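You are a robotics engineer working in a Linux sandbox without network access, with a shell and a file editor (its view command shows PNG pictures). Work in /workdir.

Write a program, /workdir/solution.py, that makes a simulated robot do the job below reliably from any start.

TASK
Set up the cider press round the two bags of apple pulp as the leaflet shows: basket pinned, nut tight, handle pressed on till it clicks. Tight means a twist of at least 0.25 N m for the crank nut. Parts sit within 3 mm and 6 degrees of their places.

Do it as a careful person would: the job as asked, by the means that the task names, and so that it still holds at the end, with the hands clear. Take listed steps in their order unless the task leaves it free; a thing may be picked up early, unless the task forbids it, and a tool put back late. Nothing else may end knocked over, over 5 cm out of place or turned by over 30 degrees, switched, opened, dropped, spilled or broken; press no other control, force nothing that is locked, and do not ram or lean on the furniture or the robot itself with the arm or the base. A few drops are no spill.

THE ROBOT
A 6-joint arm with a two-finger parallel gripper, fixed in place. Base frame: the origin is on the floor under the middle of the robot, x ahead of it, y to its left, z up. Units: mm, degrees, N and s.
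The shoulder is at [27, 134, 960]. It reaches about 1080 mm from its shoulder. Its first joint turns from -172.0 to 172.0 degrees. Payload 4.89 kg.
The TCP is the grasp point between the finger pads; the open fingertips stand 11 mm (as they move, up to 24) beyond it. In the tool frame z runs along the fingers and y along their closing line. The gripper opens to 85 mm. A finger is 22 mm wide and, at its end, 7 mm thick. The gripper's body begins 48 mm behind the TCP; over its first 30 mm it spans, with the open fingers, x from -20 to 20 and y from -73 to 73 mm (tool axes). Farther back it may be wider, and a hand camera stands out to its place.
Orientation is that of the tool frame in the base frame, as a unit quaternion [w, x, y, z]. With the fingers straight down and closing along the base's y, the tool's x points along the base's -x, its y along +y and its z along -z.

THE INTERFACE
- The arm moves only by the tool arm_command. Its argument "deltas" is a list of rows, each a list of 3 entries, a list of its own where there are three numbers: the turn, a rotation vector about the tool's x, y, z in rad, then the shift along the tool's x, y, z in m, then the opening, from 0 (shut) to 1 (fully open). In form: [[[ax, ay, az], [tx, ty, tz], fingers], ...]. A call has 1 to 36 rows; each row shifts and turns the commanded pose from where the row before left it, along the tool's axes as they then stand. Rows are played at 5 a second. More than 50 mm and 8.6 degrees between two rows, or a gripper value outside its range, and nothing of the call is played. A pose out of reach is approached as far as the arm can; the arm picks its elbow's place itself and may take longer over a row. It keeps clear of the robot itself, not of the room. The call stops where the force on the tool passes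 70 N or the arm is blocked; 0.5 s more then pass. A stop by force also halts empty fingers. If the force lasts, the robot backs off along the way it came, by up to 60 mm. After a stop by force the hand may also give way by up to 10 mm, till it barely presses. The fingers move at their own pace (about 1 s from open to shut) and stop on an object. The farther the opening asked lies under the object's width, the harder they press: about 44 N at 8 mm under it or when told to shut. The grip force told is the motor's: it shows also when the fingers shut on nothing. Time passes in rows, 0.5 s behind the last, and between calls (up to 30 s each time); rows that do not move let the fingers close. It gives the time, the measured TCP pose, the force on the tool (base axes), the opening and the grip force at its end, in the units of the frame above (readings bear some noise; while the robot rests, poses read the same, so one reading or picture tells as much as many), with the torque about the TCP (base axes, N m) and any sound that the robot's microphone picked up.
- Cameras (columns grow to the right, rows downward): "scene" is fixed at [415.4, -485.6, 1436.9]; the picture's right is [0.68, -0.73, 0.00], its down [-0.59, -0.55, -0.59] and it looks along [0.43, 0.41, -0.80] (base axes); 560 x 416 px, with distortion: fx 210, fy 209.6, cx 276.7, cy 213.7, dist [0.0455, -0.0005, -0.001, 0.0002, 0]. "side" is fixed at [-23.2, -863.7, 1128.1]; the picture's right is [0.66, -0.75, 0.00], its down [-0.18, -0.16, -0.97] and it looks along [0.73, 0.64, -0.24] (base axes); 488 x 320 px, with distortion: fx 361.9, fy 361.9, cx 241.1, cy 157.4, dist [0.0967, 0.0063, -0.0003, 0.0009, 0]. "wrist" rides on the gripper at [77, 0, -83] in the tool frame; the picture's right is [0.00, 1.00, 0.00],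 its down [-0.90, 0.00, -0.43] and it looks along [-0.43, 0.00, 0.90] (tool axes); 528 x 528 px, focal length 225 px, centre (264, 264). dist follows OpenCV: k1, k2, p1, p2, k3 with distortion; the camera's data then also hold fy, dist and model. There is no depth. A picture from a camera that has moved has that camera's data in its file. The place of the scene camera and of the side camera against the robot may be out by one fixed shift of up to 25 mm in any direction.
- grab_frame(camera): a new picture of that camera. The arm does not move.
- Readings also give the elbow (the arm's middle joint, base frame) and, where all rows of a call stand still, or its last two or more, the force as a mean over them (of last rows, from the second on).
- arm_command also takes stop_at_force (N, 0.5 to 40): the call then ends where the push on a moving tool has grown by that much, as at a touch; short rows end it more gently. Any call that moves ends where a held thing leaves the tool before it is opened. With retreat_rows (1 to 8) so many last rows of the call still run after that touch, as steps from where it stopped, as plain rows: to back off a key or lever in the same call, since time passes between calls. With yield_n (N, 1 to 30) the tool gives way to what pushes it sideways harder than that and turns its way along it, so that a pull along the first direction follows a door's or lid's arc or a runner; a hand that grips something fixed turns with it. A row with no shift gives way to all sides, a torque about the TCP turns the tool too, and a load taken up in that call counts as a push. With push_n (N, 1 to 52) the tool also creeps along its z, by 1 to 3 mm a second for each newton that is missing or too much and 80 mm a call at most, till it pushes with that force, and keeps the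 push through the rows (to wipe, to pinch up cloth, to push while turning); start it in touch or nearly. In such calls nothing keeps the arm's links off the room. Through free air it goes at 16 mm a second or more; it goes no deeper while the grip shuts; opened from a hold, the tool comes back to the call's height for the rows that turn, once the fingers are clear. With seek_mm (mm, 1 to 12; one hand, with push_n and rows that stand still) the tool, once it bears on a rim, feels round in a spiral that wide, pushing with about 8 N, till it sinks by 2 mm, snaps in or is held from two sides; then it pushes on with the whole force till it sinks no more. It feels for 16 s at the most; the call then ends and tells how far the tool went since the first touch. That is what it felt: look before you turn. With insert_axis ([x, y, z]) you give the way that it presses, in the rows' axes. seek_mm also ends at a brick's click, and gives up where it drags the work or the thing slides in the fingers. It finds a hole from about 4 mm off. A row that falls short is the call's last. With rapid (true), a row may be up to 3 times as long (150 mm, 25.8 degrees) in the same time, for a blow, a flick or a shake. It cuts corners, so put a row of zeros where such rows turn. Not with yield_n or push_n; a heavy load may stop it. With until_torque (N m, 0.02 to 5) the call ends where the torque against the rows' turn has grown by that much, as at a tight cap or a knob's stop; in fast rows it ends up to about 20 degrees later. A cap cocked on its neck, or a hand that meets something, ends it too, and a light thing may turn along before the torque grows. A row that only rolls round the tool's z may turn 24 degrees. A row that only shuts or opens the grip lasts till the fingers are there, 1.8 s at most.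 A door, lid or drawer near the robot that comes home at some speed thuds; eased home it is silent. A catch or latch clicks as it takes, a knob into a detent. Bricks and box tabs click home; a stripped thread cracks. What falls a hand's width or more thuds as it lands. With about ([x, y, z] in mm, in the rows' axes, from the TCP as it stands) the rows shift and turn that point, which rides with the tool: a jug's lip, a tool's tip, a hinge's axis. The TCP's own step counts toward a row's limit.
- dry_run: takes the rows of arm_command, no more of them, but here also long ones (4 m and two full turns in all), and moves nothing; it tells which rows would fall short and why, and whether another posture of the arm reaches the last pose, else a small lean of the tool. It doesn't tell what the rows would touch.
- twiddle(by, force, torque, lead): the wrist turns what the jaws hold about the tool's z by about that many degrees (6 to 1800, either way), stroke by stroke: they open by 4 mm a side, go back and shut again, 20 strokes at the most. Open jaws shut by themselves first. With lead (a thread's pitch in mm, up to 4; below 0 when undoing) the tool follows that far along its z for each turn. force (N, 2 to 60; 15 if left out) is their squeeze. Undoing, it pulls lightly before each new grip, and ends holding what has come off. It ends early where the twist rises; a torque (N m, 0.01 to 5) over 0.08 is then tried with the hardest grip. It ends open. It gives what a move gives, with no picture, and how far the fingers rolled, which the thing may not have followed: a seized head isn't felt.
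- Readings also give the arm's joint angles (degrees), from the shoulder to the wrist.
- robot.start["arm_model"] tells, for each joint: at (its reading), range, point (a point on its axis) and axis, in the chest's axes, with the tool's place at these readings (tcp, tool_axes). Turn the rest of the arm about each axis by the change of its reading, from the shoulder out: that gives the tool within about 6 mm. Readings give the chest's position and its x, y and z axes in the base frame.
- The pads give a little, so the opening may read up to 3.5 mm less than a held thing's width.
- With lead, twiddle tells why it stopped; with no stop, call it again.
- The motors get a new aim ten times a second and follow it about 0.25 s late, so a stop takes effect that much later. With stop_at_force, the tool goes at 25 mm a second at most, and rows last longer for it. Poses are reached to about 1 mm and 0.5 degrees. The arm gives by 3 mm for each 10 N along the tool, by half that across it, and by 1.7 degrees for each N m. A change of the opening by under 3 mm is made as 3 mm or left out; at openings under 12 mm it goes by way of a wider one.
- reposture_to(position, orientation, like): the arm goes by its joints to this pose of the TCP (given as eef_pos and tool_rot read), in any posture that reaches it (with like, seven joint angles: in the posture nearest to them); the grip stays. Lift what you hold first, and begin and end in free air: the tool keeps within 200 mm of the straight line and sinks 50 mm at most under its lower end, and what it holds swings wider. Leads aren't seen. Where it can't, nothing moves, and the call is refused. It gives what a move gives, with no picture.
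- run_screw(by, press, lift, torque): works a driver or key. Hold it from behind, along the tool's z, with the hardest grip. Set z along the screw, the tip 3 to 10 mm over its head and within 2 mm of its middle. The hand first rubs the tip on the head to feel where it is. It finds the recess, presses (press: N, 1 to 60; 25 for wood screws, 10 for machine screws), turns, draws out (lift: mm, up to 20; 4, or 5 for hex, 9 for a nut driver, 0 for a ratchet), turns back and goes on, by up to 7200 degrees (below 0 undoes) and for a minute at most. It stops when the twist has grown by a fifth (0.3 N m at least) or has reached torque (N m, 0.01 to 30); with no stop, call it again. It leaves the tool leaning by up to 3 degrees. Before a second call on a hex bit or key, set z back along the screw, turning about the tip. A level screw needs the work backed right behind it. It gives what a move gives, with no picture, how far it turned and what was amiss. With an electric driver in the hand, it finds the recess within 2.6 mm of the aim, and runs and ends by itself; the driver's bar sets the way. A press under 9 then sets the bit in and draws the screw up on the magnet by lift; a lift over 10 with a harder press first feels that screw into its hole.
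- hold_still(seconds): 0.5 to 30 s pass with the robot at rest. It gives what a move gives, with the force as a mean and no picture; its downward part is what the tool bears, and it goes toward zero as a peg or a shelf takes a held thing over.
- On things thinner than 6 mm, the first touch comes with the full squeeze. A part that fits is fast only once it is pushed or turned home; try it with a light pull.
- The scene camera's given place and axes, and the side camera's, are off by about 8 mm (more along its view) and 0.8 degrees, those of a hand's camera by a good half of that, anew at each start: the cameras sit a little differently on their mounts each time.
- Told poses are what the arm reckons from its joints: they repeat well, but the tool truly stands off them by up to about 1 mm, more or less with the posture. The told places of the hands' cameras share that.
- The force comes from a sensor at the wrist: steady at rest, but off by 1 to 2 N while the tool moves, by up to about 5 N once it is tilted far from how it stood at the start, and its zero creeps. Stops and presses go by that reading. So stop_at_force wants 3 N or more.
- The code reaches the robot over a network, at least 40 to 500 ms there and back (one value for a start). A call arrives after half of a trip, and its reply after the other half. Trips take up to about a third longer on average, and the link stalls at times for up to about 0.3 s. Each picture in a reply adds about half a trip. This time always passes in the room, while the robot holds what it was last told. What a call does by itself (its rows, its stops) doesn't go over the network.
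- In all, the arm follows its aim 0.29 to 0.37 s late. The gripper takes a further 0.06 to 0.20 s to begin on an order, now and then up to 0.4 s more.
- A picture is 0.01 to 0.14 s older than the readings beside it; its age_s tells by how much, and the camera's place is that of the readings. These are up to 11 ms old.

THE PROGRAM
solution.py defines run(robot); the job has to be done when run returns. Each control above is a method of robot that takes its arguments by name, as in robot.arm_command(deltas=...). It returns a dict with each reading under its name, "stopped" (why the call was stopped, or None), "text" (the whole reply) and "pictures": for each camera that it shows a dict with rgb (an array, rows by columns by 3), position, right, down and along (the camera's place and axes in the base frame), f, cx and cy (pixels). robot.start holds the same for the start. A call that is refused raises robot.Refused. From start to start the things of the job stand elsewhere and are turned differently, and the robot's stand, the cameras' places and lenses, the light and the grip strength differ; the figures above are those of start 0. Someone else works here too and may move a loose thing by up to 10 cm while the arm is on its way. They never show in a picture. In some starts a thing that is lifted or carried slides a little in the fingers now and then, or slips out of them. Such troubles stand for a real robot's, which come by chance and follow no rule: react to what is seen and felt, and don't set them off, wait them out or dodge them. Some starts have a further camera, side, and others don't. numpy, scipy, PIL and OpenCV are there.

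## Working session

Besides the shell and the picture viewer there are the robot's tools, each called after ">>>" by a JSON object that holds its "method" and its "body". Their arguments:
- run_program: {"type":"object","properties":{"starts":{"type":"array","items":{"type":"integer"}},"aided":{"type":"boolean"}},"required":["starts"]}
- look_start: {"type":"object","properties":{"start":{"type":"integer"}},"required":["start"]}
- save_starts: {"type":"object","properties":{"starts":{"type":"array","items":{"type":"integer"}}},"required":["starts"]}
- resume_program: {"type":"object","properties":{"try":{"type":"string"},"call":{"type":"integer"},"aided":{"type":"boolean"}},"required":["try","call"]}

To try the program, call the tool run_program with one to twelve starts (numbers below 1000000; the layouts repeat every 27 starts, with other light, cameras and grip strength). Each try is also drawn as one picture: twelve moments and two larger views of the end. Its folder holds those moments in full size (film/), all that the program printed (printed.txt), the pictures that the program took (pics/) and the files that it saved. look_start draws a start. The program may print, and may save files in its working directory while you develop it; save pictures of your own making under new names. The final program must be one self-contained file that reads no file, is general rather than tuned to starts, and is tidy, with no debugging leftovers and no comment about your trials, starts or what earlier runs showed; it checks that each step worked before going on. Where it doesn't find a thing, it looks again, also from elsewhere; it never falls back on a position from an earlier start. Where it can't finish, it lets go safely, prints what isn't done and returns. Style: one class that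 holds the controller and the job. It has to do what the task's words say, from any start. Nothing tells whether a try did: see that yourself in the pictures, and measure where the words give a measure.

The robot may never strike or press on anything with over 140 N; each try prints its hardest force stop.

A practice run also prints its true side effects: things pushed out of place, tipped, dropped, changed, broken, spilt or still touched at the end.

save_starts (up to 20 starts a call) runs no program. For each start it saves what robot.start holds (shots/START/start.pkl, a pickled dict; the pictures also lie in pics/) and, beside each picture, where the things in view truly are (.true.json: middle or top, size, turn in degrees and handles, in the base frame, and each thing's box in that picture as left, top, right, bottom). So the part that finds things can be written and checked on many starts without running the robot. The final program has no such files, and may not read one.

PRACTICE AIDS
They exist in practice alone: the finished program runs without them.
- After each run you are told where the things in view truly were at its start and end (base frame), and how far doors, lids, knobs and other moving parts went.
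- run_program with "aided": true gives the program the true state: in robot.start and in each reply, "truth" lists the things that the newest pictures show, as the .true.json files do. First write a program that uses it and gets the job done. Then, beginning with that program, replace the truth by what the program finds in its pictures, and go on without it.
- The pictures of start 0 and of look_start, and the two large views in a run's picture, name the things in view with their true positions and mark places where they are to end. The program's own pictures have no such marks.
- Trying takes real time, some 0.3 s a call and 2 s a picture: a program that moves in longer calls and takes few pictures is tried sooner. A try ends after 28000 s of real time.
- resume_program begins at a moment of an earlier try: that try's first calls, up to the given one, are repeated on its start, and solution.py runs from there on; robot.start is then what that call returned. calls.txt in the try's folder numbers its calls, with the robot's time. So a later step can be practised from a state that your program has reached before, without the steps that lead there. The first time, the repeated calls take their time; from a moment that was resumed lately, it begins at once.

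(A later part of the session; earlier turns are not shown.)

View /workdir/runs/030_start122/film.png

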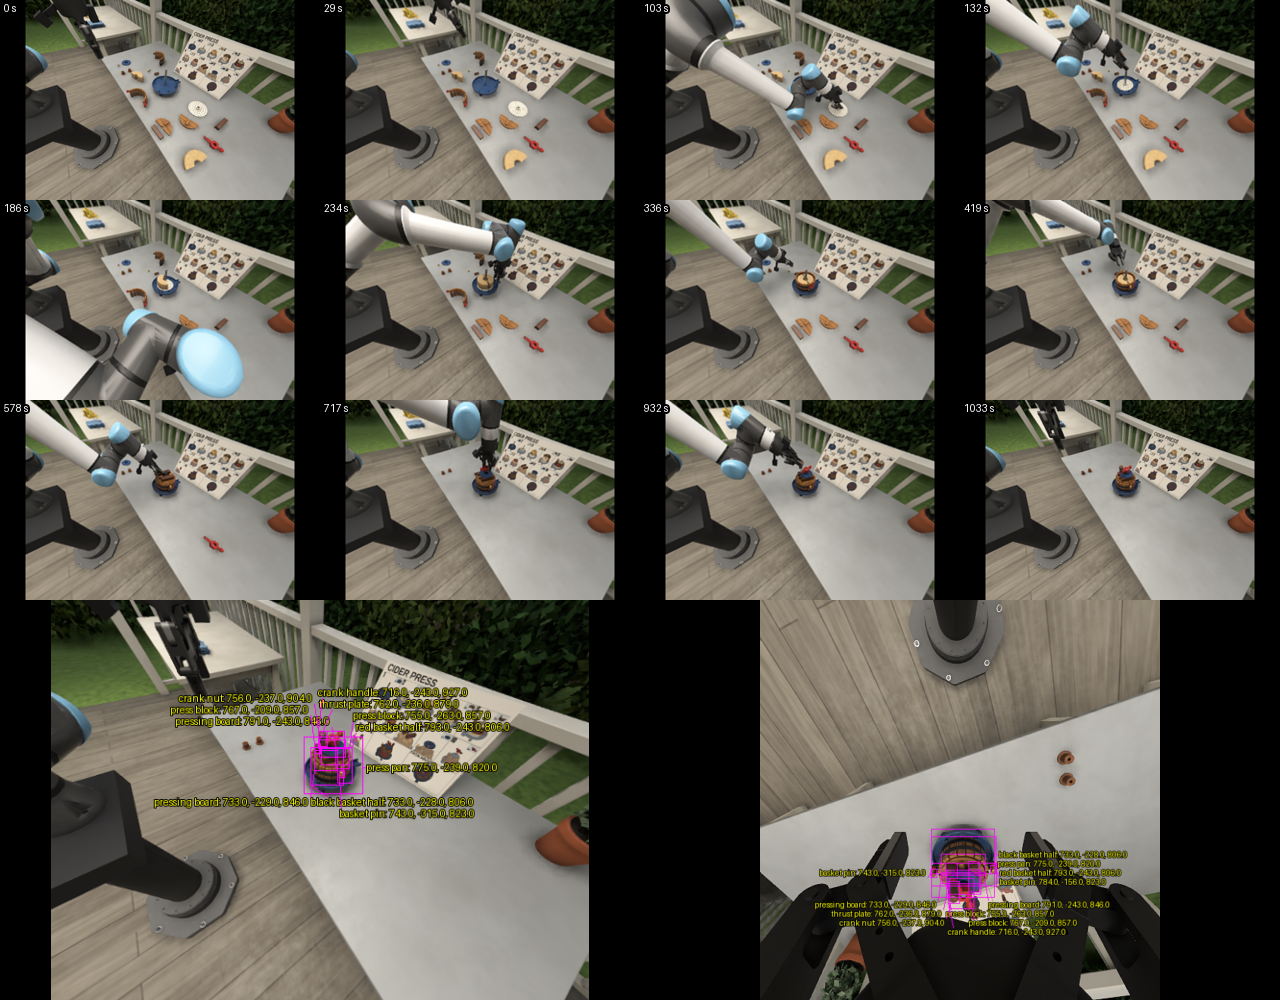

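>>> {"method": "run_program", "body": {"starts": [132,133,134,135,136,137,138]}}

```text
start 132: the program ran to its end; ended at 1135 s after 519 calls; force stops 0; side effects: none; picture: runs/031_start132/film.png
truly, at the start (base frame, mm): press pan middle [433.0, -576.0, 820.0], turned -128.0 degrees; drain grid middle [338.0, -737.0, 746.0], turned -135.0 degrees; apple pulp bag middle [517.0, -412.0, 761.0], turned 123.0 degrees; apple pulp bag middle [16.0, -729.0, 761.0], turned 141.0 degrees; black basket half middle [696.0, -468.0, 770.0], turned -131.0 degrees; red basket half middle [378.0, -310.0, 770.0], turned 77.0 degrees; basket pin middle [590.0, -324.0, 743.0], turned 157.0 degrees; basket pin middle [587.0, -107.0, 743.0], turned 134.0 degrees; pressing board middle [151.0, -601.0, 750.0], turned -128.0 degrees; pressing board middle [200.0, -827.0, 750.0], turned -40.0 degrees; press block middle [79.0, -577.0, 747.0], turned -52.0 degrees; press block middle [43.0, -872.0, 747.0], turned -29.0 degrees; thrust plate middle [694.0, -270.0, 745.0], turned -44.0 degrees; crank nut middle [377.0, -893.0, 750.0], turned -67.0 degrees; crank handle middle [241.0, -472.0, 746.0], turned -136.0 degrees
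truly, at the end (base frame, mm): press pan middle [433.0, -576.0, 820.0], turned -128.0 degrees; drain grid middle [444.0, -585.0, 782.0], turned -83.0 degrees; apple pulp bag middle [466.0, -602.0, 805.0], turned -128.0 degrees; apple pulp bag middle [420.0, -568.0, 805.0], turned 52.0 degrees; black basket half middle [468.0, -603.0, 806.0], turned -127.0 degrees; red basket half middle [419.0, -566.0, 806.0], turned 52.0 degrees; basket pin middle [494.0, -520.0, 823.0], turned -26.0 degrees; basket pin middle [394.0, -650.0, 823.0], turned 127.0 degrees; pressing board middle [468.0, -603.0, 846.0], turned -128.0 degrees; pressing board middle [420.0, -566.0, 846.0], turned 52.0 degrees; press block middle [426.0, -606.0, 857.0], turned 53.0 degrees; press block middle [460.0, -562.0, 857.0], turned 52.0 degrees; thrust plate middle [444.0, -584.0, 879.0], turned -84.0 degrees; crank nut middle [450.0, -584.0, 904.0], turned -2.0 degrees; crank handle middle [491.0, -585.0, 927.0], turned -122.0 degrees
The red half has slipped out of the fingers.
Looking again for: red half.
The pin has slipped out of the fingers.
Looking again for: pin.
The board has slipped out of the fingers.
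Looking again for: board.
The plate has slipped out of the fingers.
Looking again for: plate.
The crank nut is tightened to 0.55 N m.
The press is set up: basket pinned, nut tight, handle clicked on.

start 133: the program ran to its end; ended at 1002 s after 505 calls; force stops 0; side effects: none; picture: runs/031_start133/film.png
truly, at the start (base frame, mm): press pan middle [435.0, -523.0, 820.0], turned -134.0 degrees; drain grid middle [362.0, -694.0, 746.0], turned -136.0 degrees; apple pulp bag middle [639.0, -389.0, 761.0], turned -147.0 degrees; apple pulp bag middle [77.0, -747.0, 761.0], turned 109.0 degrees; black basket half middle [700.0, -472.0, 770.0], turned 41.0 degrees; red basket half middle [504.0, -297.0, 770.0], turned 34.0 degrees; basket pin middle [859.0, -367.0, 743.0], turned 64.0 degrees; basket pin middle [691.0, -291.0, 743.0], turned 24.0 degrees; pressing board middle [217.0, -474.0, 750.0], turned 100.0 degrees; pressing board middle [248.0, -602.0, 750.0], turned 47.0 degrees; press block middle [222.0, -759.0, 747.0], turned -137.0 degrees; press block middle [390.0, -901.0, 747.0], turned 81.0 degrees; thrust plate middle [746.0, -182.0, 745.0], turned -140.0 degrees; crank nut middle [276.0, -925.0, 750.0], turned -85.0 degrees; crank handle middle [346.0, -388.0, 746.0], turned -129.0 degrees
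truly, at the end (base frame, mm): press pan middle [435.0, -523.0, 820.0], turned -134.0 degrees; drain grid middle [445.0, -533.0, 782.0], turned -93.0 degrees; apple pulp bag middle [424.0, -513.0, 805.0], turned 45.0 degrees; apple pulp bag middle [465.0, -552.0, 805.0], turned -134.0 degrees; black basket half middle [466.0, -553.0, 806.0], turned -134.0 degrees; red basket half middle [422.0, -510.0, 806.0], turned 46.0 degrees; basket pin middle [386.0, -591.0, 823.0], turned -1.0 degrees; basket pin middle [501.0, -472.0, 823.0], turned -35.0 degrees; pressing board middle [466.0, -553.0, 846.0], turned -134.0 degrees; pressing board middle [423.0, -511.0, 846.0], turned 46.0 degrees; press block middle [463.0, -512.0, 857.0], turned -134.0 degrees; press block middle [424.0, -551.0, 857.0], turned 46.0 degrees; thrust plate middle [444.0, -532.0, 879.0], turned -168.0 degrees; crank nut middle [450.0, -527.0, 904.0], turned 40.0 degrees; crank handle middle [480.0, -501.0, 927.0], turned -91.0 degrees
Looking again for: red half.
Looking again for: pin.
The pin has slipped out of the fingers.
Looking again for: pin.
The crank nut is tightened to 0.43 N m.
The press is set up: basket pinned, nut tight, handle clicked on.

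start 134: the program ran to its end; ended at 829 s after 442 calls; force stops 0; side effects: none; picture: runs/031_start134/film.png
truly, at the start (base frame, mm): press pan middle [787.0, -50.0, 820.0], turned -90.0 degrees; drain grid middle [849.0, -232.0, 746.0], turned -4.0 degrees; apple pulp bag middle [867.0, 114.0, 761.0], turned 170.0 degrees; apple pulp bag middle [812.0, -507.0, 761.0], turned -4.0 degrees; black basket half middle [825.0, 341.0, 770.0], turned 44.0 degrees; red basket half middle [613.0, 43.0, 770.0], turned -85.0 degrees; basket pin middle [723.0, 204.0, 743.0], turned 44.0 degrees; basket pin middle [622.0, 383.0, 743.0], turned -133.0 degrees; pressing board middle [630.0, -226.0, 750.0], turned -70.0 degrees; pressing board middle [728.0, -245.0, 750.0], turned 93.0 degrees; press block middle [993.0, -308.0, 747.0], turned -52.0 degrees; press block middle [653.0, -360.0, 747.0], turned 39.0 degrees; thrust plate middle [625.0, 218.0, 745.0], turned 169.0 degrees; crank nut middle [707.0, -494.0, 750.0], turned -79.0 degrees; crank handle middle [576.0, -448.0, 746.0], turned -114.0 degrees
truly, at the end (base frame, mm): press pan middle [787.0, -50.0, 820.0], turned -90.0 degrees; drain grid middle [801.0, -50.0, 782.0], turned 25.0 degrees; apple pulp bag middle [828.0, -50.0, 805.0], turned -90.0 degrees; apple pulp bag middle [771.0, -51.0, 805.0], turned 91.0 degrees; black basket half middle [831.0, -50.0, 806.0], turned -90.0 degrees; red basket half middle [769.0, -49.0, 806.0], turned 90.0 degrees; basket pin middle [799.0, 32.0, 823.0], turned -8.0 degrees; basket pin middle [800.0, -132.0, 823.0], turned 19.0 degrees; pressing board middle [830.0, -51.0, 846.0], turned -90.0 degrees; pressing board middle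 [769.0, -50.0, 846.0], turned 90.0 degrees; press block middle [799.0, -78.0, 857.0], turned -90.0 degrees; press block middle [799.0, -22.0, 857.0], turned 90.0 degrees; thrust plate middle [799.0, -50.0, 879.0], turned 141.0 degrees; crank nut middle [805.0, -46.0, 904.0], turned 42.0 degrees; crank handle middle [835.0, -19.0, 927.0], turned -94.0 degrees
Looking again for: pin.
The crank nut is tightened to 0.46 N m.
The press is set up: basket pinned, nut tight, handle clicked on.

start 135: the program ran to its end; ended at 829 s after 449 calls; force stops 0; side effects: none; picture: runs/031_start135/film.png
truly, at the start (base frame, mm): press pan middle [787.0, -200.0, 820.0], turned -90.0 degrees; drain grid middle [859.0, -389.0, 746.0], turned -81.0 degrees; apple pulp bag middle [789.0, -32.0, 761.0], turned -83.0 degrees; apple pulp bag middle [630.0, -417.0, 761.0], turned 109.0 degrees; black basket half middle [941.0, 35.0, 770.0], turned -86.0 degrees; red basket half middle [663.0, 24.0, 770.0], turned 113.0 degrees; basket pin middle [699.0, 224.0, 743.0], turned 65.0 degrees; basket pin middle [638.0, -122.0, 743.0], turned 89.0 degrees; pressing board middle [612.0, -233.0, 750.0], turned 107.0 degrees; pressing board middle [733.0, -386.0, 750.0], turned 73.0 degrees; press block middle [844.0, -682.0, 747.0], turned 65.0 degrees; press block middle [709.0, -611.0, 747.0], turned -10.0 degrees; thrust plate middle [887.0, 264.0, 745.0], turned 100.0 degrees; crank nut middle [762.0, -508.0, 750.0], turned -180.0 degrees; crank handle middle [965.0, -284.0, 746.0], turned 57.0 degrees
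truly, at the end (base frame, mm): press pan middle [787.0, -200.0, 820.0], turned -90.0 degrees; drain grid middle [801.0, -200.0, 782.0], turned -21.0 degrees; apple pulp bag middle [828.0, -200.0, 805.0], turned -91.0 degrees; apple pulp bag middle [771.0, -200.0, 805.0], turned 90.0 degrees; black basket half middle [831.0, -199.0, 806.0], turned -89.0 degrees; red basket half middle [769.0, -200.0, 806.0], turned 90.0 degrees; basket pin middle [800.0, -118.0, 823.0], turned 0.0 degrees; basket pin middle [801.0, -282.0, 823.0], turned -172.0 degrees; pressing board middle [829.0, -200.0, 846.0], turned -90.0 degrees; pressing board middle [770.0, -200.0, 846.0], turned 90.0 degrees; press block middle [798.0, -228.0, 857.0], turned 90.0 degrees; press block middle [800.0, -172.0, 857.0], turned 90.0 degrees; thrust plate middle [801.0, -199.0, 879.0], turned 54.0 degrees; crank nut middle [796.0, -205.0, 904.0], turned -127.0 degrees; crank handle middle [772.0, -238.0, 927.0], turned 158.0 degrees
Looking again for: red half.
The crank nut is tightened to 0.50 N m.
The press is set up: basket pinned, nut tight, handle clicked on.

start 136: the program ran to its end; ended at 849 s after 445 calls; force stops 0; side effects: none; picture: runs/031_start136/film.png
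truly, at the start (base frame, mm): press pan middle [605.0, 460.0, 820.0], turned -44.0 degrees; drain grid middle [821.0, 376.0, 746.0], turned 58.0 degrees; apple pulp bag middle [441.0, 548.0, 761.0], turned 30.0 degrees; apple pulp bag middle [792.0, 94.0, 761.0], turned -169.0 degrees; black basket half middle [516.0, 731.0, 770.0], turned 125.0 degrees; red basket half middle [223.0, 577.0, 770.0], turned 88.0 degrees; basket pin middle [325.0, 497.0, 743.0], turned 116.0 degrees; basket pin middle [387.0, 358.0, 743.0], turned 96.0 degrees; pressing board middle [614.0, 215.0, 750.0], turned -50.0 degrees; pressing board middle [682.0, 291.0, 750.0], turned 131.0 degrees; press block middle [724.0, 170.0, 747.0], turned -29.0 degrees; press block middle [521.0, 291.0, 747.0], turned -96.0 degrees; thrust plate middle [374.0, 842.0, 745.0], turned -17.0 degrees; crank nut middle [920.0, 457.0, 750.0], turned 146.0 degrees; crank handle middle [570.0, 156.0, 746.0], turned -156.0 degrees
truly, at the end (base frame, mm): press pan middle [605.0, 460.0, 820.0], turned -44.0 degrees; drain grid middle [615.0, 469.0, 782.0], turned 119.0 degrees; apple pulp bag middle [634.0, 489.0, 805.0], turned -44.0 degrees; apple pulp bag middle [594.0, 447.0, 805.0], turned 137.0 degrees; black basket half middle [634.0, 491.0, 806.0], turned -44.0 degrees; red basket half middle [593.0, 447.0, 806.0], turned 136.0 degrees; basket pin middle [554.0, 526.0, 823.0], turned 46.0 degrees; basket pin middle [673.0, 412.0, 823.0], turned -151.0 degrees; pressing board middle [635.0, 491.0, 846.0], turned -44.0 degrees; pressing board middle [593.0, 447.0, 846.0], turned 136.0 degrees; press block middle [634.0, 449.0, 857.0], turned -44.0 degrees; press block middle [593.0, 488.0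, 857.0], turned -44.0 degrees; thrust plate middle [613.0, 469.0, 879.0], turned -46.0 degrees; crank nut middle [610.0, 463.0, 904.0], turned -120.0 degrees; crank handle middle [590.0, 428.0, 927.0], turned -153.0 degrees
The crank nut is tightened to 0.51 N m.
The press is set up: basket pinned, nut tight, handle clicked on.

start 137: the program ran to its end; ended at 793 s after 470 calls; force stops 0; side effects: none; picture: runs/031_start137/film.png
truly, at the start (base frame, mm): press pan middle [451.0, -521.0, 820.0], turned -135.0 degrees; drain grid middle [425.0, -745.0, 746.0], turned 40.0 degrees; apple pulp bag middle [589.0, -365.0, 761.0], turned -147.0 degrees; apple pulp bag middle [29.0, -722.0, 761.0], turned -12.0 degrees; black basket half middle [656.0, -432.0, 770.0], turned -135.0 degrees; red basket half middle [492.0, -264.0, 770.0], turned 63.0 degrees; basket pin middle [752.0, -458.0, 743.0], turned 35.0 degrees; basket pin middle [634.0, -281.0, 743.0], turned 60.0 degrees; pressing board middle [187.0, -561.0, 750.0], turned -112.0 degrees; pressing board middle [266.0, -641.0, 750.0], turned 31.0 degrees; press block middle [133.0, -652.0, 747.0], turned -139.0 degrees; press block middle [174.0, -771.0, 747.0], turned 49.0 degrees; thrust plate middle [825.0, -354.0, 745.0], turned 34.0 degrees; crank nut middle [313.0, -867.0, 750.0], turned -125.0 degrees; crank handle middle [268.0, -753.0, 746.0], turned 81.0 degrees
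truly, at the end (base frame, mm): press pan middle [451.0, -521.0, 820.0], turned -135.0 degrees; drain grid middle [460.0, -529.0, 782.0], turned 112.0 degrees; apple pulp bag middle [480.0, -551.0, 805.0], turned -135.0 degrees; apple pulp bag middle [437.0, -508.0, 805.0], turned 46.0 degrees; black basket half middle [481.0, -552.0, 806.0], turned -135.0 degrees; red basket half middle [437.0, -508.0, 806.0], turned 45.0 degrees; basket pin middle [400.0, -588.0, 823.0], turned 100.0 degrees; basket pin middle [517.0, -472.0, 823.0], turned -44.0 degrees; pressing board middle [480.0, -550.0, 846.0], turned -135.0 degrees; pressing board middle [438.0, -508.0, 846.0], turned 45.0 degrees; press block middle [479.0, -509.0, 857.0], turned -135.0 degrees; press block middle [439.0, -549.0, 857.0], turned 45.0 degrees; thrust plate middle [459.0, -530.0, 879.0], turned 5.0 degrees; crank nut middle [467.0, -530.0, 904.0], turned 5.0 degrees; crank handle middle [507.0, -526.0, 927.0], turned 125.0 degrees
The pin has slipped out of the fingers.
Looking again for: pin.
The crank nut is tightened to 0.50 N m.
The press is set up: basket pinned, nut tight, handle clicked on.

start 138: the program ran to its end; ended at 850 s after 460 calls; force stops 0; side effects: none; picture: runs/031_start138/film.png
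truly, at the start (base frame, mm): press pan middle [749.0, -182.0, 820.0], turned -96.0 degrees; drain grid middle [849.0, -376.0, 746.0], turned -173.0 degrees; apple pulp bag middle [689.0, 1.0, 761.0], turned -90.0 degrees; apple pulp bag middle [742.0, -680.0, 761.0], turned 106.0 degrees; black basket half middle [852.0, 207.0, 770.0], turned 102.0 degrees; red basket half middle [528.0, -63.0, 770.0], turned 116.0 degrees; basket pin middle [817.0, 30.0, 743.0], turned 17.0 degrees; basket pin middle [691.0, 138.0, 743.0], turned 149.0 degrees; pressing board middle [520.0, -350.0, 750.0], turned 78.0 degrees; pressing board middle [692.0, -342.0, 750.0], turned 178.0 degrees; press block middle [601.0, -477.0, 747.0], turned 126.0 degrees; press block middle [896.0, -558.0, 747.0], turned 168.0 degrees; thrust plate middle [567.0, 270.0, 745.0], turned -163.0 degrees; crank nut middle [762.0, -489.0, 750.0], turned 178.0 degrees; crank handle middle [552.0, -253.0, 746.0], turned 27.0 degrees
truly, at the end (base frame, mm): press pan middle [749.0, -182.0, 820.0], turned -96.0 degrees; drain grid middle [762.0, -183.0, 782.0], turned -105.0 degrees; apple pulp bag middle [790.0, -186.0, 805.0], turned -96.0 degrees; apple pulp bag middle [732.0, -181.0, 805.0], turned 83.0 degrees; black basket half middle [792.0, -186.0, 806.0], turned -96.0 degrees; red basket half middle [730.0, -180.0, 806.0], turned 84.0 degrees; basket pin middle [753.0, -264.0, 823.0], turned 150.0 degrees; basket pin middle [770.0, -101.0, 823.0], turned -6.0 degrees; pressing board middle [731.0, -179.0, 846.0], turned 84.0 degrees; pressing board middle [792.0, -187.0, 846.0], turned -96.0 degrees; press block middle [764.0, -156.0, 857.0], turned 83.0 degrees; press block middle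 [758.0, -211.0, 857.0], turned -96.0 degrees; thrust plate middle [761.0, -183.0, 879.0], turned 162.0 degrees; crank nut middle [759.0, -189.0, 904.0], turned -112.0 degrees; crank handle middle [744.0, -227.0, 927.0], turned 154.0 degrees
The crank nut is tightened to 0.50 N m.
The press is set up: basket pinned, nut tight, handle clicked on.
```

```bash
cd /workdir && cat > tmp/new.txt <<'E'
132|433 -576 820 -128|444 -585 782 -83|466 -602 805 -128|420 -568 805 52|468 -603 806 -127|419 -566 806 52|494 -520 823 -26|394 -650 823 127|468 -603 846 -128|420 -566 846 52|426 -606 857 53|460 -562 857 52|444 -584 879 -84|450 -584 904 -2|491 -585 927 -122
133|435 -523 820 -134|445 -533 782 -93|424 -513 805 45|465 -552 805 -134|466 -553 806 -134|422 -510 806 46|386 -591 823 -1|501 -472 823 -35|466 -553 846 -134|423 -511 846 46|463 -512 857 -134|424 -551 857 46|444 -532 879 -168|450 -527 904 40|480 -501 927 -91
134|787 -50 820 -90|801 -50 782 25|828 -50 805 -90|771 -51 805 91|831 -50 806 -90|769 -49 806 90|799 32 823 -8|800 -132 823 19|830 -51 846 -90|769 -50 846 90|799 -78 857 -90|799 -22 857 90|799 -50 879 141|805 -46 904 42|835 -19 927 -94
135|787 -200 820 -90|801 -200 782 -21|828 -200 805 -91|771 -200 805 90|831 -199 806 -89|769 -200 806 90|800 -118 823 0|801 -282 823 -172|829 -200 846 -90|770 -200 846 90|798 -228 857 90|800 -172 857 90|801 -199 879 54|796 -205 904 -127|772 -238 927 158
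136|605 460 820 -44|615 469 782 119|634 489 805 -44|594 447 805 137|634 491 806 -44|593 447 806 136|554 526 823 46|673 412 823 -151|635 491 846 -44|593 447 846 136|634 449 857 -44|593 488 857 -44|613 469 879 -46|610 463 904 -120|590 428 927 -153
137|451 -521 820 -135|460 -529 782 112|480 -551 805 -135|437 -508 805 46|481 -552 806 -135|437 -508 806 45|400 -588 823 100|517 -472 823 -44|480 -550 846 -135|438 -508 846 45|479 -509 857 -135|439 -549 857 45|459 -530 879 5|467 -530 904 5|507 -526 927 125
138|749 -182 820 -96|762 -183 782 -105|790 -186 805 -96|732 -181 805 83|792 -186 806 -96|730 -180 806 84|753 -264 823 150|770 -101 823 -6|731 -179 846 84|792 -187 846 -96|764 -156 857 83|758 -211 857 -96|761 -183 879 162|759 -189 904 -112|744 -227 927 154
E
python3 dev/judge.py < tmp/new.txt; cat tmp/new.txt >> dev/ends.txt
```

```text
132 worst bag 2.1, pin 2.0, grid 1.4 | angle 1 OK
133 worst bag 1.6, grid 1.4, block 1.3 | angle 1 OK
134 worst handle 1.2, grid 1.2, bag 1.1 | angle 1 OK
135 worst block 1.8, plate 1.6, pin 1.2 | angle 1 OK
136 worst black 1.3, bag 1.3, bag 1.2 | angle 1 OK
137 worst bag 2.8, pin 1.9, board 1.8 | angle 1 OK
138 worst board 1.5, red 1.1, pin 1.1 | angle 1 OK
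```

View /workdir/runs/031_start132/film.png

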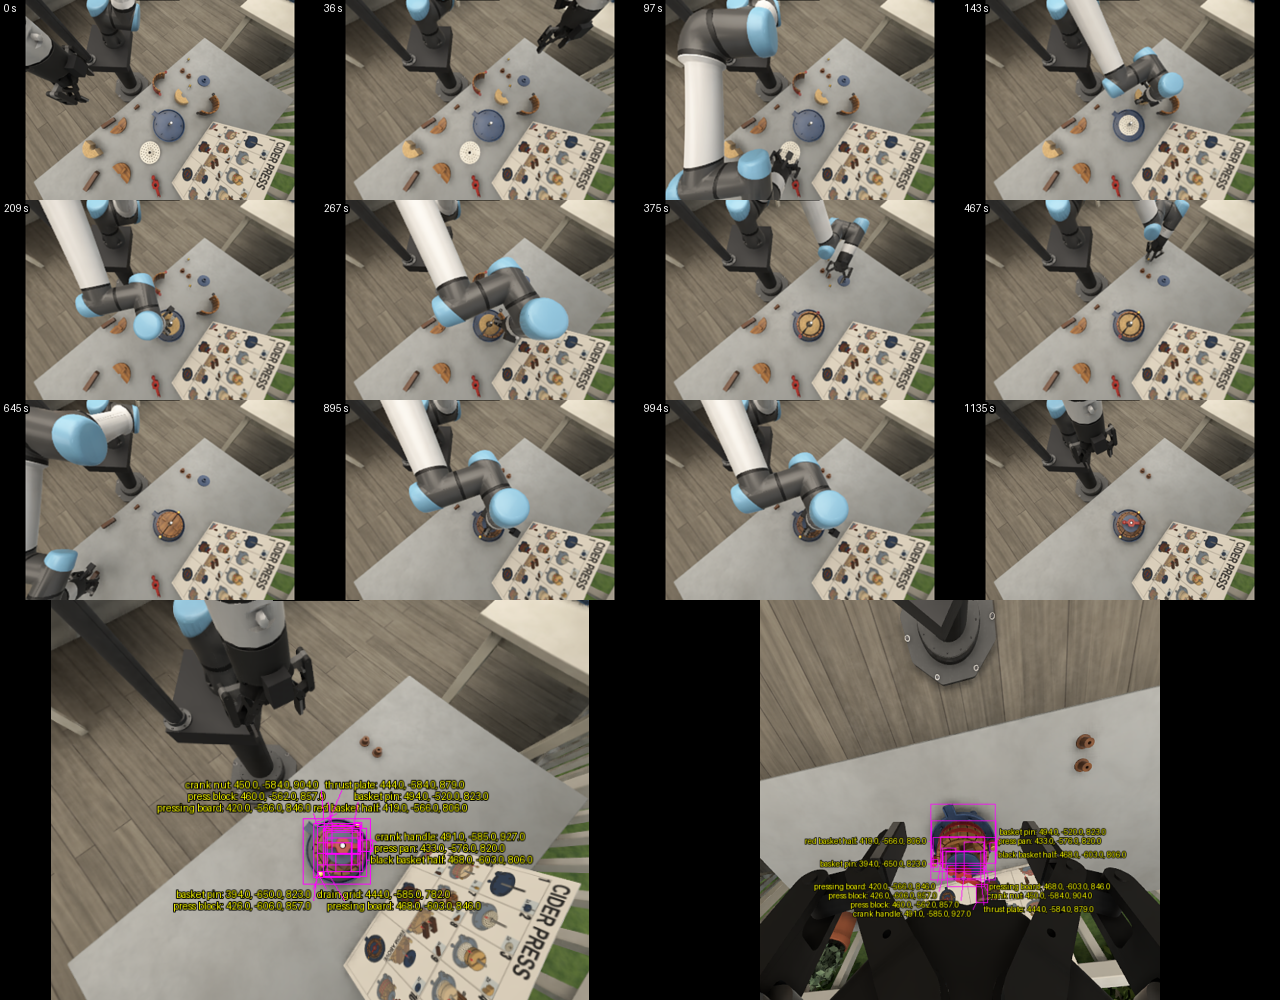

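>>> {"method": "run_program", "body": {"starts": [139,140,141,142,143,144,145]}}

```text
start 139: the program ran to its end; ended at 1073 s after 580 calls; force stops 0; side effects: none; picture: runs/032_start139/film.png
truly, at the start (base frame, mm): press pan middle [513.0, 582.0, 820.0], turned -46.0 degrees; drain grid middle [693.0, 517.0, 746.0], turned -48.0 degrees; apple pulp bag middle [375.0, 704.0, 761.0], turned -44.0 degrees; apple pulp bag middle [806.0, 260.0, 761.0], turned -28.0 degrees; black basket half middle [430.0, 796.0, 770.0], turned -41.0 degrees; red basket half middle [288.0, 648.0, 770.0], turned 133.0 degrees; basket pin middle [301.0, 843.0, 743.0], turned 154.0 degrees; basket pin middle [256.0, 794.0, 743.0], turned -32.0 degrees; pressing board middle [658.0, 248.0, 750.0], turned -35.0 degrees; pressing board middle [617.0, 408.0, 750.0], turned 126.0 degrees; press block middle [413.0, 441.0, 747.0], turned -83.0 degrees; press block middle [541.0, 351.0, 747.0], turned -147.0 degrees; thrust plate middle [156.0, 854.0, 745.0], turned -35.0 degrees; crank nut middle [891.0, 547.0, 750.0], turned 77.0 degrees; crank handle middle [640.0, 675.0, 746.0], turned -139.0 degrees
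truly, at the end (base frame, mm): press pan middle [513.0, 582.0, 820.0], turned -46.0 degrees; drain grid middle [522.0, 591.0, 782.0], turned -15.0 degrees; apple pulp bag middle [501.0, 570.0, 805.0], turned 136.0 degrees; apple pulp bag middle [543.0, 610.0, 805.0], turned -45.0 degrees; black basket half middle [544.0, 611.0, 806.0], turned -46.0 degrees; red basket half middle [500.0, 569.0, 806.0], turned 134.0 degrees; basket pin middle [579.0, 530.0, 823.0], turned -127.0 degrees; basket pin middle [466.0, 650.0, 823.0], turned 60.0 degrees; pressing board middle [543.0, 612.0, 846.0], turned -46.0 degrees; pressing board middle [501.0, 570.0, 846.0], turned 134.0 degrees; press block middle [503.0, 611.0, 857.0], turned -46.0 degrees; press block middle [542.0, 570.0, 857.0], turned -46.0 degrees; thrust plate middle [522.0, 591.0, 879.0], turned -68.0 degrees; crank nut middle [528.0, 594.0, 904.0], turned 27.0 degrees; crank handle middle [564.0, 612.0, 927.0], turned -133.0 degrees
The grid has slipped out of the fingers.
Looking again for: grid.
Looking again for: black half.
The black half has slipped out of the fingers.
Looking again for: black half.
The plate has slipped out of the fingers.
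Looking again for: plate.
The crank nut is tightened to 0.45 N m.
The press is set up: basket pinned, nut tight, handle clicked on.

start 140: the program ran to its end; ended at 966 s after 477 calls; force stops 0; side effects: none; picture: runs/032_start140/film.png
truly, at the start (base frame, mm): press pan middle [532.0, -657.0, 820.0], turned -141.0 degrees; drain grid middle [377.0, -855.0, 746.0], turned -85.0 degrees; apple pulp bag middle [606.0, -452.0, 761.0], turned -159.0 degrees; apple pulp bag middle [138.0, -912.0, 761.0], turned 134.0 degrees; black basket half middle [754.0, -527.0, 770.0], turned 44.0 degrees; red basket half middle [490.0, -391.0, 770.0], turned -133.0 degrees; basket pin middle [724.0, -289.0, 743.0], turned 142.0 degrees; basket pin middle [757.0, -191.0, 743.0], turned 76.0 degrees; pressing board middle [257.0, -633.0, 750.0], turned 166.0 degrees; pressing board middle [322.0, -720.0, 750.0], turned 45.0 degrees; press block middle [202.0, -765.0, 747.0], turned -161.0 degrees; press block middle [114.0, -782.0, 747.0], turned 32.0 degrees; thrust plate middle [770.0, -357.0, 745.0], turned 145.0 degrees; crank nut middle [250.0, -953.0, 750.0], turned -139.0 degrees; crank handle middle [352.0, -567.0, 746.0], turned 88.0 degrees
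truly, at the end (base frame, mm): press pan middle [532.0, -656.0, 820.0], turned -141.0 degrees; drain grid middle [541.0, -666.0, 782.0], turned -41.0 degrees; apple pulp bag middle [559.0, -689.0, 805.0], turned -141.0 degrees; apple pulp bag middle [522.0, -643.0, 805.0], turned 38.0 degrees; black basket half middle [559.0, -690.0, 806.0], turned -141.0 degrees; red basket half middle [520.0, -643.0, 806.0], turned 39.0 degrees; basket pin middle [604.0, -615.0, 823.0], turned -54.0 degrees; basket pin middle [476.0, -719.0, 823.0], turned 15.0 degrees; pressing board middle [559.0, -689.0, 846.0], turned -140.0 degrees; pressing board middle [522.0, -643.0, 846.0], turned 39.0 degrees; press block middle [562.0, -648.0, 857.0], turned -140.0 degrees; press block middle [519.0, -683.0, 857.0], turned 39.0 degrees; thrust plate middle [541.0, -666.0, 879.0], turned 109.0 degrees; crank nut middle [536.0, -671.0, 904.0], turned -133.0 degrees; crank handle middle [508.0, -701.0, 927.0], turned 104.0 degrees
Looking again for: pin.
The block has slipped out of the fingers.
Looking again for: block.
The crank nut is tightened to 0.50 N m.
The press is set up: basket pinned, nut tight, handle clicked on.

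start 141: the program ran to its end; ended at 855 s after 456 calls; force stops 0; side effects: none; picture: runs/032_start141/film.png
truly, at the start (base frame, mm): press pan middle [451.0, -592.0, 820.0], turned -135.0 degrees; drain grid middle [415.0, -814.0, 746.0], turned -137.0 degrees; apple pulp bag middle [524.0, -441.0, 761.0], turned -62.0 degrees; apple pulp bag middle [168.0, -791.0, 761.0], turned 23.0 degrees; black basket half middle [695.0, -502.0, 770.0], turned -147.0 degrees; red basket half middle [413.0, -358.0, 770.0], turned 33.0 degrees; basket pin middle [580.0, -323.0, 743.0], turned 92.0 degrees; basket pin middle [543.0, -163.0, 743.0], turned -96.0 degrees; pressing board middle [201.0, -607.0, 750.0], turned -165.0 degrees; pressing board middle [331.0, -715.0, 750.0], turned 32.0 degrees; press block middle [70.0, -735.0, 747.0], turned -74.0 degrees; press block middle [215.0, -907.0, 747.0], turned -114.0 degrees; thrust plate middle [743.0, -313.0, 745.0], turned -143.0 degrees; crank nut middle [296.0, -840.0, 750.0], turned 131.0 degrees; crank handle middle [281.0, -427.0, 746.0], turned -109.0 degrees
truly, at the end (base frame, mm): press pan middle [451.0, -592.0, 820.0], turned -135.0 degrees; drain grid middle [460.0, -602.0, 782.0], turned -53.0 degrees; apple pulp bag middle [480.0, -621.0, 805.0], turned -135.0 degrees; apple pulp bag middle [439.0, -580.0, 805.0], turned 45.0 degrees; black basket half middle [481.0, -623.0, 806.0], turned -135.0 degrees; red basket half middle [438.0, -579.0, 806.0], turned 45.0 degrees; basket pin middle [518.0, -543.0, 823.0], turned -40.0 degrees; basket pin middle [402.0, -660.0, 823.0], turned 141.0 degrees; pressing board middle [481.0, -622.0, 846.0], turned -135.0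 degrees; pressing board middle [439.0, -579.0, 846.0], turned 45.0 degrees; press block middle [479.0, -581.0, 857.0], turned 45.0 degrees; press block middle [439.0, -620.0, 857.0], turned -135.0 degrees; thrust plate middle [460.0, -601.0, 879.0], turned -173.0 degrees; crank nut middle [455.0, -605.0, 904.0], turned -141.0 degrees; crank handle middle [423.0, -630.0, 927.0], turned -125.0 degrees
The plate has slipped out of the fingers.
Looking again for: plate.
The crank nut is tightened to 0.47 N m.
The press is set up: basket pinned, nut tight, handle clicked on.

start 142: the program ran to its end; ended at 986 s after 475 calls; force stops 0; side effects: none; picture: runs/032_start142/film.png
truly, at the start (base frame, mm): press pan middle [728.0, 530.0, 820.0], turned 41.0 degrees; drain grid middle [895.0, 414.0, 746.0], turned -42.0 degrees; apple pulp bag middle [290.0, 714.0, 761.0], turned 37.0 degrees; apple pulp bag middle [974.0, 81.0, 761.0], turned -151.0 degrees; black basket half middle [597.0, 732.0, 770.0], turned 104.0 degrees; red basket half middle [468.0, 529.0, 770.0], turned 147.0 degrees; basket pin middle [326.0, 545.0, 743.0], turned 68.0 degrees; basket pin middle [529.0, 372.0, 743.0], turned 56.0 degrees; pressing board middle [647.0, 370.0, 750.0], turned -57.0 degrees; pressing board middle [775.0, 296.0, 750.0], turned 133.0 degrees; press block middle [823.0, 188.0, 747.0], turned -48.0 degrees; press block middle [990.0, 221.0, 747.0], turned 34.0 degrees; thrust plate middle [425.0, 804.0, 745.0], turned -128.0 degrees; crank nut middle [998.0, 317.0, 750.0], turned 131.0 degrees; crank handle middle [555.0, 328.0, 746.0], turned -135.0 degrees
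truly, at the end (base frame, mm): press pan middle [727.0, 530.0, 820.0], turned 41.0 degrees; drain grid middle [719.0, 539.0, 782.0], turned -107.0 degrees; apple pulp bag middle [699.0, 561.0, 805.0], turned 41.0 degrees; apple pulp bag middle [738.0, 517.0, 805.0], turned -139.0 degrees; black basket half middle [698.0, 563.0, 806.0], turned 41.0 degrees; red basket half middle [739.0, 516.0, 806.0], turned -139.0 degrees; basket pin middle [656.0, 486.0, 823.0], turned 122.0 degrees; basket pin middle [781.0, 594.0, 823.0], turned 130.0 degrees; pressing board middle [738.0, 518.0, 846.0], turned -139.0 degrees; pressing board middle [698.0, 562.0, 846.0], turned 41.0 degrees; press block middle [697.0, 522.0, 857.0], turned -138.0 degrees; press block middle [739.0, 558.0, 857.0], turned 42.0 degrees; thrust plate middle [718.0, 539.0, 879.0], turned -163.0 degrees; crank nut middle [719.0, 533.0, 904.0], turned -93.0 degrees; crank handle middle [717.0, 493.0, 927.0], turned -163.0 degrees
Looking again for: bag.
The crank nut is tightened to 0.48 N m.
The press is set up: basket pinned, nut tight, handle clicked on.

start 143: the program ran to its end; ended at 971 s after 551 calls; force stops 0; side effects: none; picture: runs/032_start143/film.png
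truly, at the start (base frame, mm): press pan middle [784.0, -202.0, 820.0], turned -90.0 degrees; drain grid middle [783.0, -397.0, 746.0], turned -111.0 degrees; apple pulp bag middle [775.0, 23.0, 761.0], turned -87.0 degrees; apple pulp bag middle [627.0, -561.0, 761.0], turned 60.0 degrees; black basket half middle [893.0, 7.0, 770.0], turned -88.0 degrees; red basket half middle [622.0, 30.0, 770.0], turned 134.0 degrees; basket pin middle [606.0, 240.0, 743.0], turned 79.0 degrees; basket pin middle [815.0, 131.0, 743.0], turned -175.0 degrees; pressing board middle [579.0, -152.0, 750.0], turned 51.0 degrees; pressing board middle [896.0, -545.0, 750.0], turned 26.0 degrees; press block middle [970.0, -265.0, 747.0], turned -28.0 degrees; press block middle [768.0, -573.0, 747.0], turned -76.0 degrees; thrust plate middle [890.0, 163.0, 745.0], turned -176.0 degrees; crank nut middle [613.0, -310.0, 750.0], turned 77.0 degrees; crank handle middle [655.0, -429.0, 746.0], turned -101.0 degrees
truly, at the end (base frame, mm): press pan middle [784.0, -202.0, 820.0], turned -90.0 degrees; drain grid middle [798.0, -202.0, 782.0], turned -84.0 degrees; apple pulp bag middle [826.0, -202.0, 805.0], turned -90.0 degrees; apple pulp bag middle [767.0, -202.0, 805.0], turned 91.0 degrees; black basket half middle [828.0, -201.0, 806.0], turned -89.0 degrees; red basket half middle [766.0, -202.0, 806.0], turned 91.0 degrees; basket pin middle [796.0, -120.0, 823.0], turned 18.0 degrees; basket pin middle [798.0, -284.0, 823.0], turned 167.0 degrees; pressing board middle [827.0, -202.0, 846.0], turned -90.0 degrees; pressing board middle [767.0, -202.0, 846.0], turned 90.0 degrees; press block middle [797.0, -174.0, 857.0], turned -90.0 degrees; press block middle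 [797.0, -229.0, 857.0], turned -90.0 degrees; thrust plate middle [797.0, -202.0, 879.0], turned 156.0 degrees; crank nut middle [792.0, -206.0, 904.0], turned -141.0 degrees; crank handle middle [761.0, -231.0, 927.0], turned -101.0 degrees
The red half has slipped out of the fingers.
Looking again for: red half.
Looking again for: board.
The block has slipped out of the fingers.
Looking again for: block.
The crank nut is tightened to 0.48 N m.
The press is set up: basket pinned, nut tight, handle clicked on.

start 144: the program ran to its end; ended at 839 s after 450 calls; force stops 0; side effects: none; picture: runs/032_start144/film.png
truly, at the start (base frame, mm): press pan middle [687.0, -50.0, 820.0], turned -90.0 degrees; drain grid middle [763.0, -276.0, 746.0], turned 103.0 degrees; apple pulp bag middle [624.0, 417.0, 761.0], turned 17.0 degrees; apple pulp bag middle [525.0, -433.0, 761.0], turned 68.0 degrees; black basket half middle [790.0, 200.0, 770.0], turned -180.0 degrees; red basket half middle [519.0, 191.0, 770.0], turned 150.0 degrees; basket pin middle [852.0, -18.0, 743.0], turned -64.0 degrees; basket pin middle [510.0, 353.0, 743.0], turned 46.0 degrees; pressing board middle [478.0, -221.0, 750.0], turned 103.0 degrees; pressing board middle [641.0, -221.0, 750.0], turned 86.0 degrees; press block middle [528.0, -46.0, 747.0], turned -178.0 degrees; press block middle [606.0, -328.0, 747.0], turned 104.0 degrees; thrust plate middle [680.0, 295.0, 745.0], turned -90.0 degrees; crank nut middle [716.0, -476.0, 750.0], turned -45.0 degrees; crank handle middle [544.0, 69.0, 746.0], turned -63.0 degrees
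truly, at the end (base frame, mm): press pan middle [687.0, -50.0, 820.0], turned -90.0 degrees; drain grid middle [699.0, -49.0, 782.0], turned 119.0 degrees; apple pulp bag middle [728.0, -50.0, 805.0], turned -90.0 degrees; apple pulp bag middle [671.0, -51.0, 805.0], turned 90.0 degrees; black basket half middle [731.0, -51.0, 806.0], turned -89.0 degrees; red basket half middle [669.0, -51.0, 806.0], turned 91.0 degrees; basket pin middle [701.0, -133.0, 823.0], turned -139.0 degrees; basket pin middle [699.0, 31.0, 823.0], turned 8.0 degrees; pressing board middle [730.0, -50.0, 846.0], turned -90.0 degrees; pressing board middle [669.0, -50.0, 846.0], turned 90.0 degrees; press block middle [699.0, -79.0, 857.0], turned -90.0 degrees; press block middle [699.0, -22.0, 857.0], turned 90.0 degrees; thrust plate middle [699.0, -50.0, 879.0], turned -120.0 degrees; crank nut middle [701.0, -43.0, 904.0], turned 83.0 degrees; crank handle middle [706.0, -3.0, 927.0], turned -59.0 degrees
The crank nut is tightened to 0.43 N m.
The press is set up: basket pinned, nut tight, handle clicked on.

start 145: the program ran to its end; ended at 891 s after 472 calls; force stops 0; side effects: none; picture: runs/032_start145/film.png
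truly, at the start (base frame, mm): press pan middle [415.0, -556.0, 820.0], turned -135.0 degrees; drain grid middle [349.0, -743.0, 746.0], turned -131.0 degrees; apple pulp bag middle [562.0, -415.0, 761.0], turned -129.0 degrees; apple pulp bag middle [52.0, -778.0, 761.0], turned -178.0 degrees; black basket half middle [678.0, -503.0, 770.0], turned 41.0 degrees; red basket half middle [421.0, -335.0, 770.0], turned 137.0 degrees; basket pin middle [629.0, -341.0, 743.0], turned 153.0 degrees; basket pin middle [588.0, -306.0, 743.0], turned 122.0 degrees; pressing board middle [160.0, -555.0, 750.0], turned -19.0 degrees; pressing board middle [260.0, -656.0, 750.0], turned 50.0 degrees; press block middle [80.0, -659.0, 747.0], turned -154.0 degrees; press block middle [402.0, -955.0, 747.0], turned -55.0 degrees; thrust plate middle [771.0, -265.0, 745.0], turned -82.0 degrees; crank nut middle [151.0, -905.0, 750.0], turned -38.0 degrees; crank handle middle [304.0, -848.0, 746.0], turned 163.0 degrees
truly, at the end (base frame, mm): press pan middle [415.0, -556.0, 820.0], turned -135.0 degrees; drain grid middle [424.0, -565.0, 782.0], turned -86.0 degrees; apple pulp bag middle [444.0, -586.0, 805.0], turned -135.0 degrees; apple pulp bag middle [403.0, -544.0, 805.0], turned 46.0 degrees; black basket half middle [447.0, -587.0, 806.0], turned -134.0 degrees; red basket half middle [403.0, -543.0, 806.0], turned 46.0 degrees; basket pin middle [367.0, -623.0, 823.0], turned 149.0 degrees; basket pin middle [482.0, -506.0, 823.0], turned -31.0 degrees; pressing board middle [403.0, -544.0, 846.0], turned 45.0 degrees; pressing board middle [445.0, -587.0, 846.0], turned -135.0 degrees; press block middle [443.0, -545.0, 857.0], turned -135.0 degrees; press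 block middle [404.0, -585.0, 857.0], turned 45.0 degrees; thrust plate middle [424.0, -565.0, 879.0], turned -123.0 degrees; crank nut middle [430.0, -563.0, 904.0], turned 26.0 degrees; crank handle middle [467.0, -545.0, 927.0], turned 104.0 degrees
The crank nut is tightened to 0.49 N m.
The press is set up: basket pinned, nut tight, handle clicked on.
```

```bash
cd /workdir && cmp solution.py tmp/final_030.py && grep -n '#' solution.py | grep -v -- '-----' ; grep -nE 'open\(|pickle|truth|NOTE|sleep|import ' solution.py; tail -8 solution.py
```

```text
200:# A part's frame has its origin under its bottom face, on its own or the spindle's axis.
201:# The pan's spout points along -y. Heights are measured from the table top.
209:TIGHT_TORQUE = 0.42  # N m; well over the 0.25 asked for
564:    a, b, light = red - green + 0.08 * ramp(pic.soft[..., 0], 247, 253), blue - green, green  # red is clipped first
577:    pic.paints["spout"] = pic.paints["blue"]  # apart, so that it decides which way the pan is turned
785:SHOULDER = np.array([60.0, 0.0, 960.0])  # where the first two axes meet
787:TIGHT, NEAR, CLEAR, WIDE = 1, 5, 8, 13  # margins round things in a height map
788:# Points of the open fingers and of the housing, and how far they have to stay from the first wrist joint's axis.
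998:SPREAD = 30  # the opening for pushing or drawing a thing with both fingertips
999:STOPOVER = 2.5  # what it costs to put a part down on the way and take it anew
1497:        if slim:  # one picture tells little of a slim thing's distance and swing
8:import math
9:from contextlib import suppress
10:from functools import lru_cache
11:from itertools import product
12:from types import SimpleNamespace
14:import cv2
15:import numpy as np
16:from scipy.ndimage import gaussian_filter, maximum_filter1d
17:from scipy.spatial import ConvexHull, cKDTree
18:from scipy.spatial.transform import Rotation
        if undone:
            print(f"Not in place: {', '.join(undone)}.")
        else:
            print("The press is set up: basket pinned, nut tight, handle clicked on.")


def run(robot):
    CiderPress(robot).run()
```

```bash
cd /workdir && cat > tmp/new.txt <<'E'
139|513 582 820 -46|522 591 782 -15|501 570 805 136|543 610 805 -45|544 611 806 -46|500 569 806 134|579 530 823 -127|466 650 823 60|543 612 846 -46|501 570 846 134|503 611 857 -46|542 570 857 -46|522 591 879 -68|528 594 904 27|564 612 927 -133
140|532 -656 820 -141|541 -666 782 -41|559 -689 805 -141|522 -643 805 38|559 -690 806 -141|520 -643 806 39|604 -615 823 -54|476 -719 823 15|559 -689 846 -140|522 -643 846 39|562 -648 857 -140|519 -683 857 39|541 -666 879 109|536 -671 904 -133|508 -701 927 104
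141|451 -592 820 -135|460 -602 782 -53|480 -621 805 -135|439 -580 805 45|481 -623 806 -135|438 -579 806 45|518 -543 823 -40|402 -660 823 141|481 -622 846 -135|439 -579 846 45|479 -581 857 45|439 -620 857 -135|460 -601 879 -173|455 -605 904 -141|423 -630 927 -125
142|727 530 820 41|719 539 782 -107|699 561 805 41|738 517 805 -139|698 563 806 41|739 516 806 -139|656 486 823 122|781 594 823 130|738 518 846 -139|698 562 846 41|697 522 857 -138|739 558 857 42|718 539 879 -163|719 533 904 -93|717 493 927 -163
143|784 -202 820 -90|798 -202 782 -84|826 -202 805 -90|767 -202 805 91|828 -201 806 -89|766 -202 806 91|796 -120 823 18|798 -284 823 167|827 -202 846 -90|767 -202 846 90|797 -174 857 -90|797 -229 857 -90|797 -202 879 156|792 -206 904 -141|761 -231 927 -101
144|687 -50 820 -90|699 -49 782 119|728 -50 805 -90|671 -51 805 90|731 -51 806 -89|669 -51 806 91|701 -133 823 -139|699 31 823 8|730 -50 846 -90|669 -50 846 90|699 -79 857 -90|699 -22 857 90|699 -50 879 -120|701 -43 904 83|706 -3 927 -59
145|415 -556 820 -135|424 -565 782 -86|444 -586 805 -135|403 -544 805 46|447 -587 806 -134|403 -543 806 46|367 -623 823 149|482 -506 823 -31|403 -544 846 45|445 -587 846 -135|443 -545 857 -135|404 -585 857 45|424 -565 879 -123|430 -563 904 26|467 -545 927 104
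E
python3 dev/judge.py < tmp/new.txt; cat tmp/new.txt >> dev/ends.txt
```

```text
139 worst pin 1.8, black 1.3, bag 1.2 | angle 2 OK
140 worst pin 1.3, red 1.2, plate 0.9 | angle 1 OK
141 worst block 1.5, handle 1.3, bag 1.0 | angle 0 OK
142 worst handle 1.6, board 1.0, board 1.0 | angle 1 OK
143 worst handle 1.9, pin 1.2, grid 1.2 | angle 1 OK
144 worst pin 1.4, pin 1.4, block 1.3 | angle 1 OK
145 worst black 1.2, pin 1.1, handle 1.0 | angle 1 OK
```

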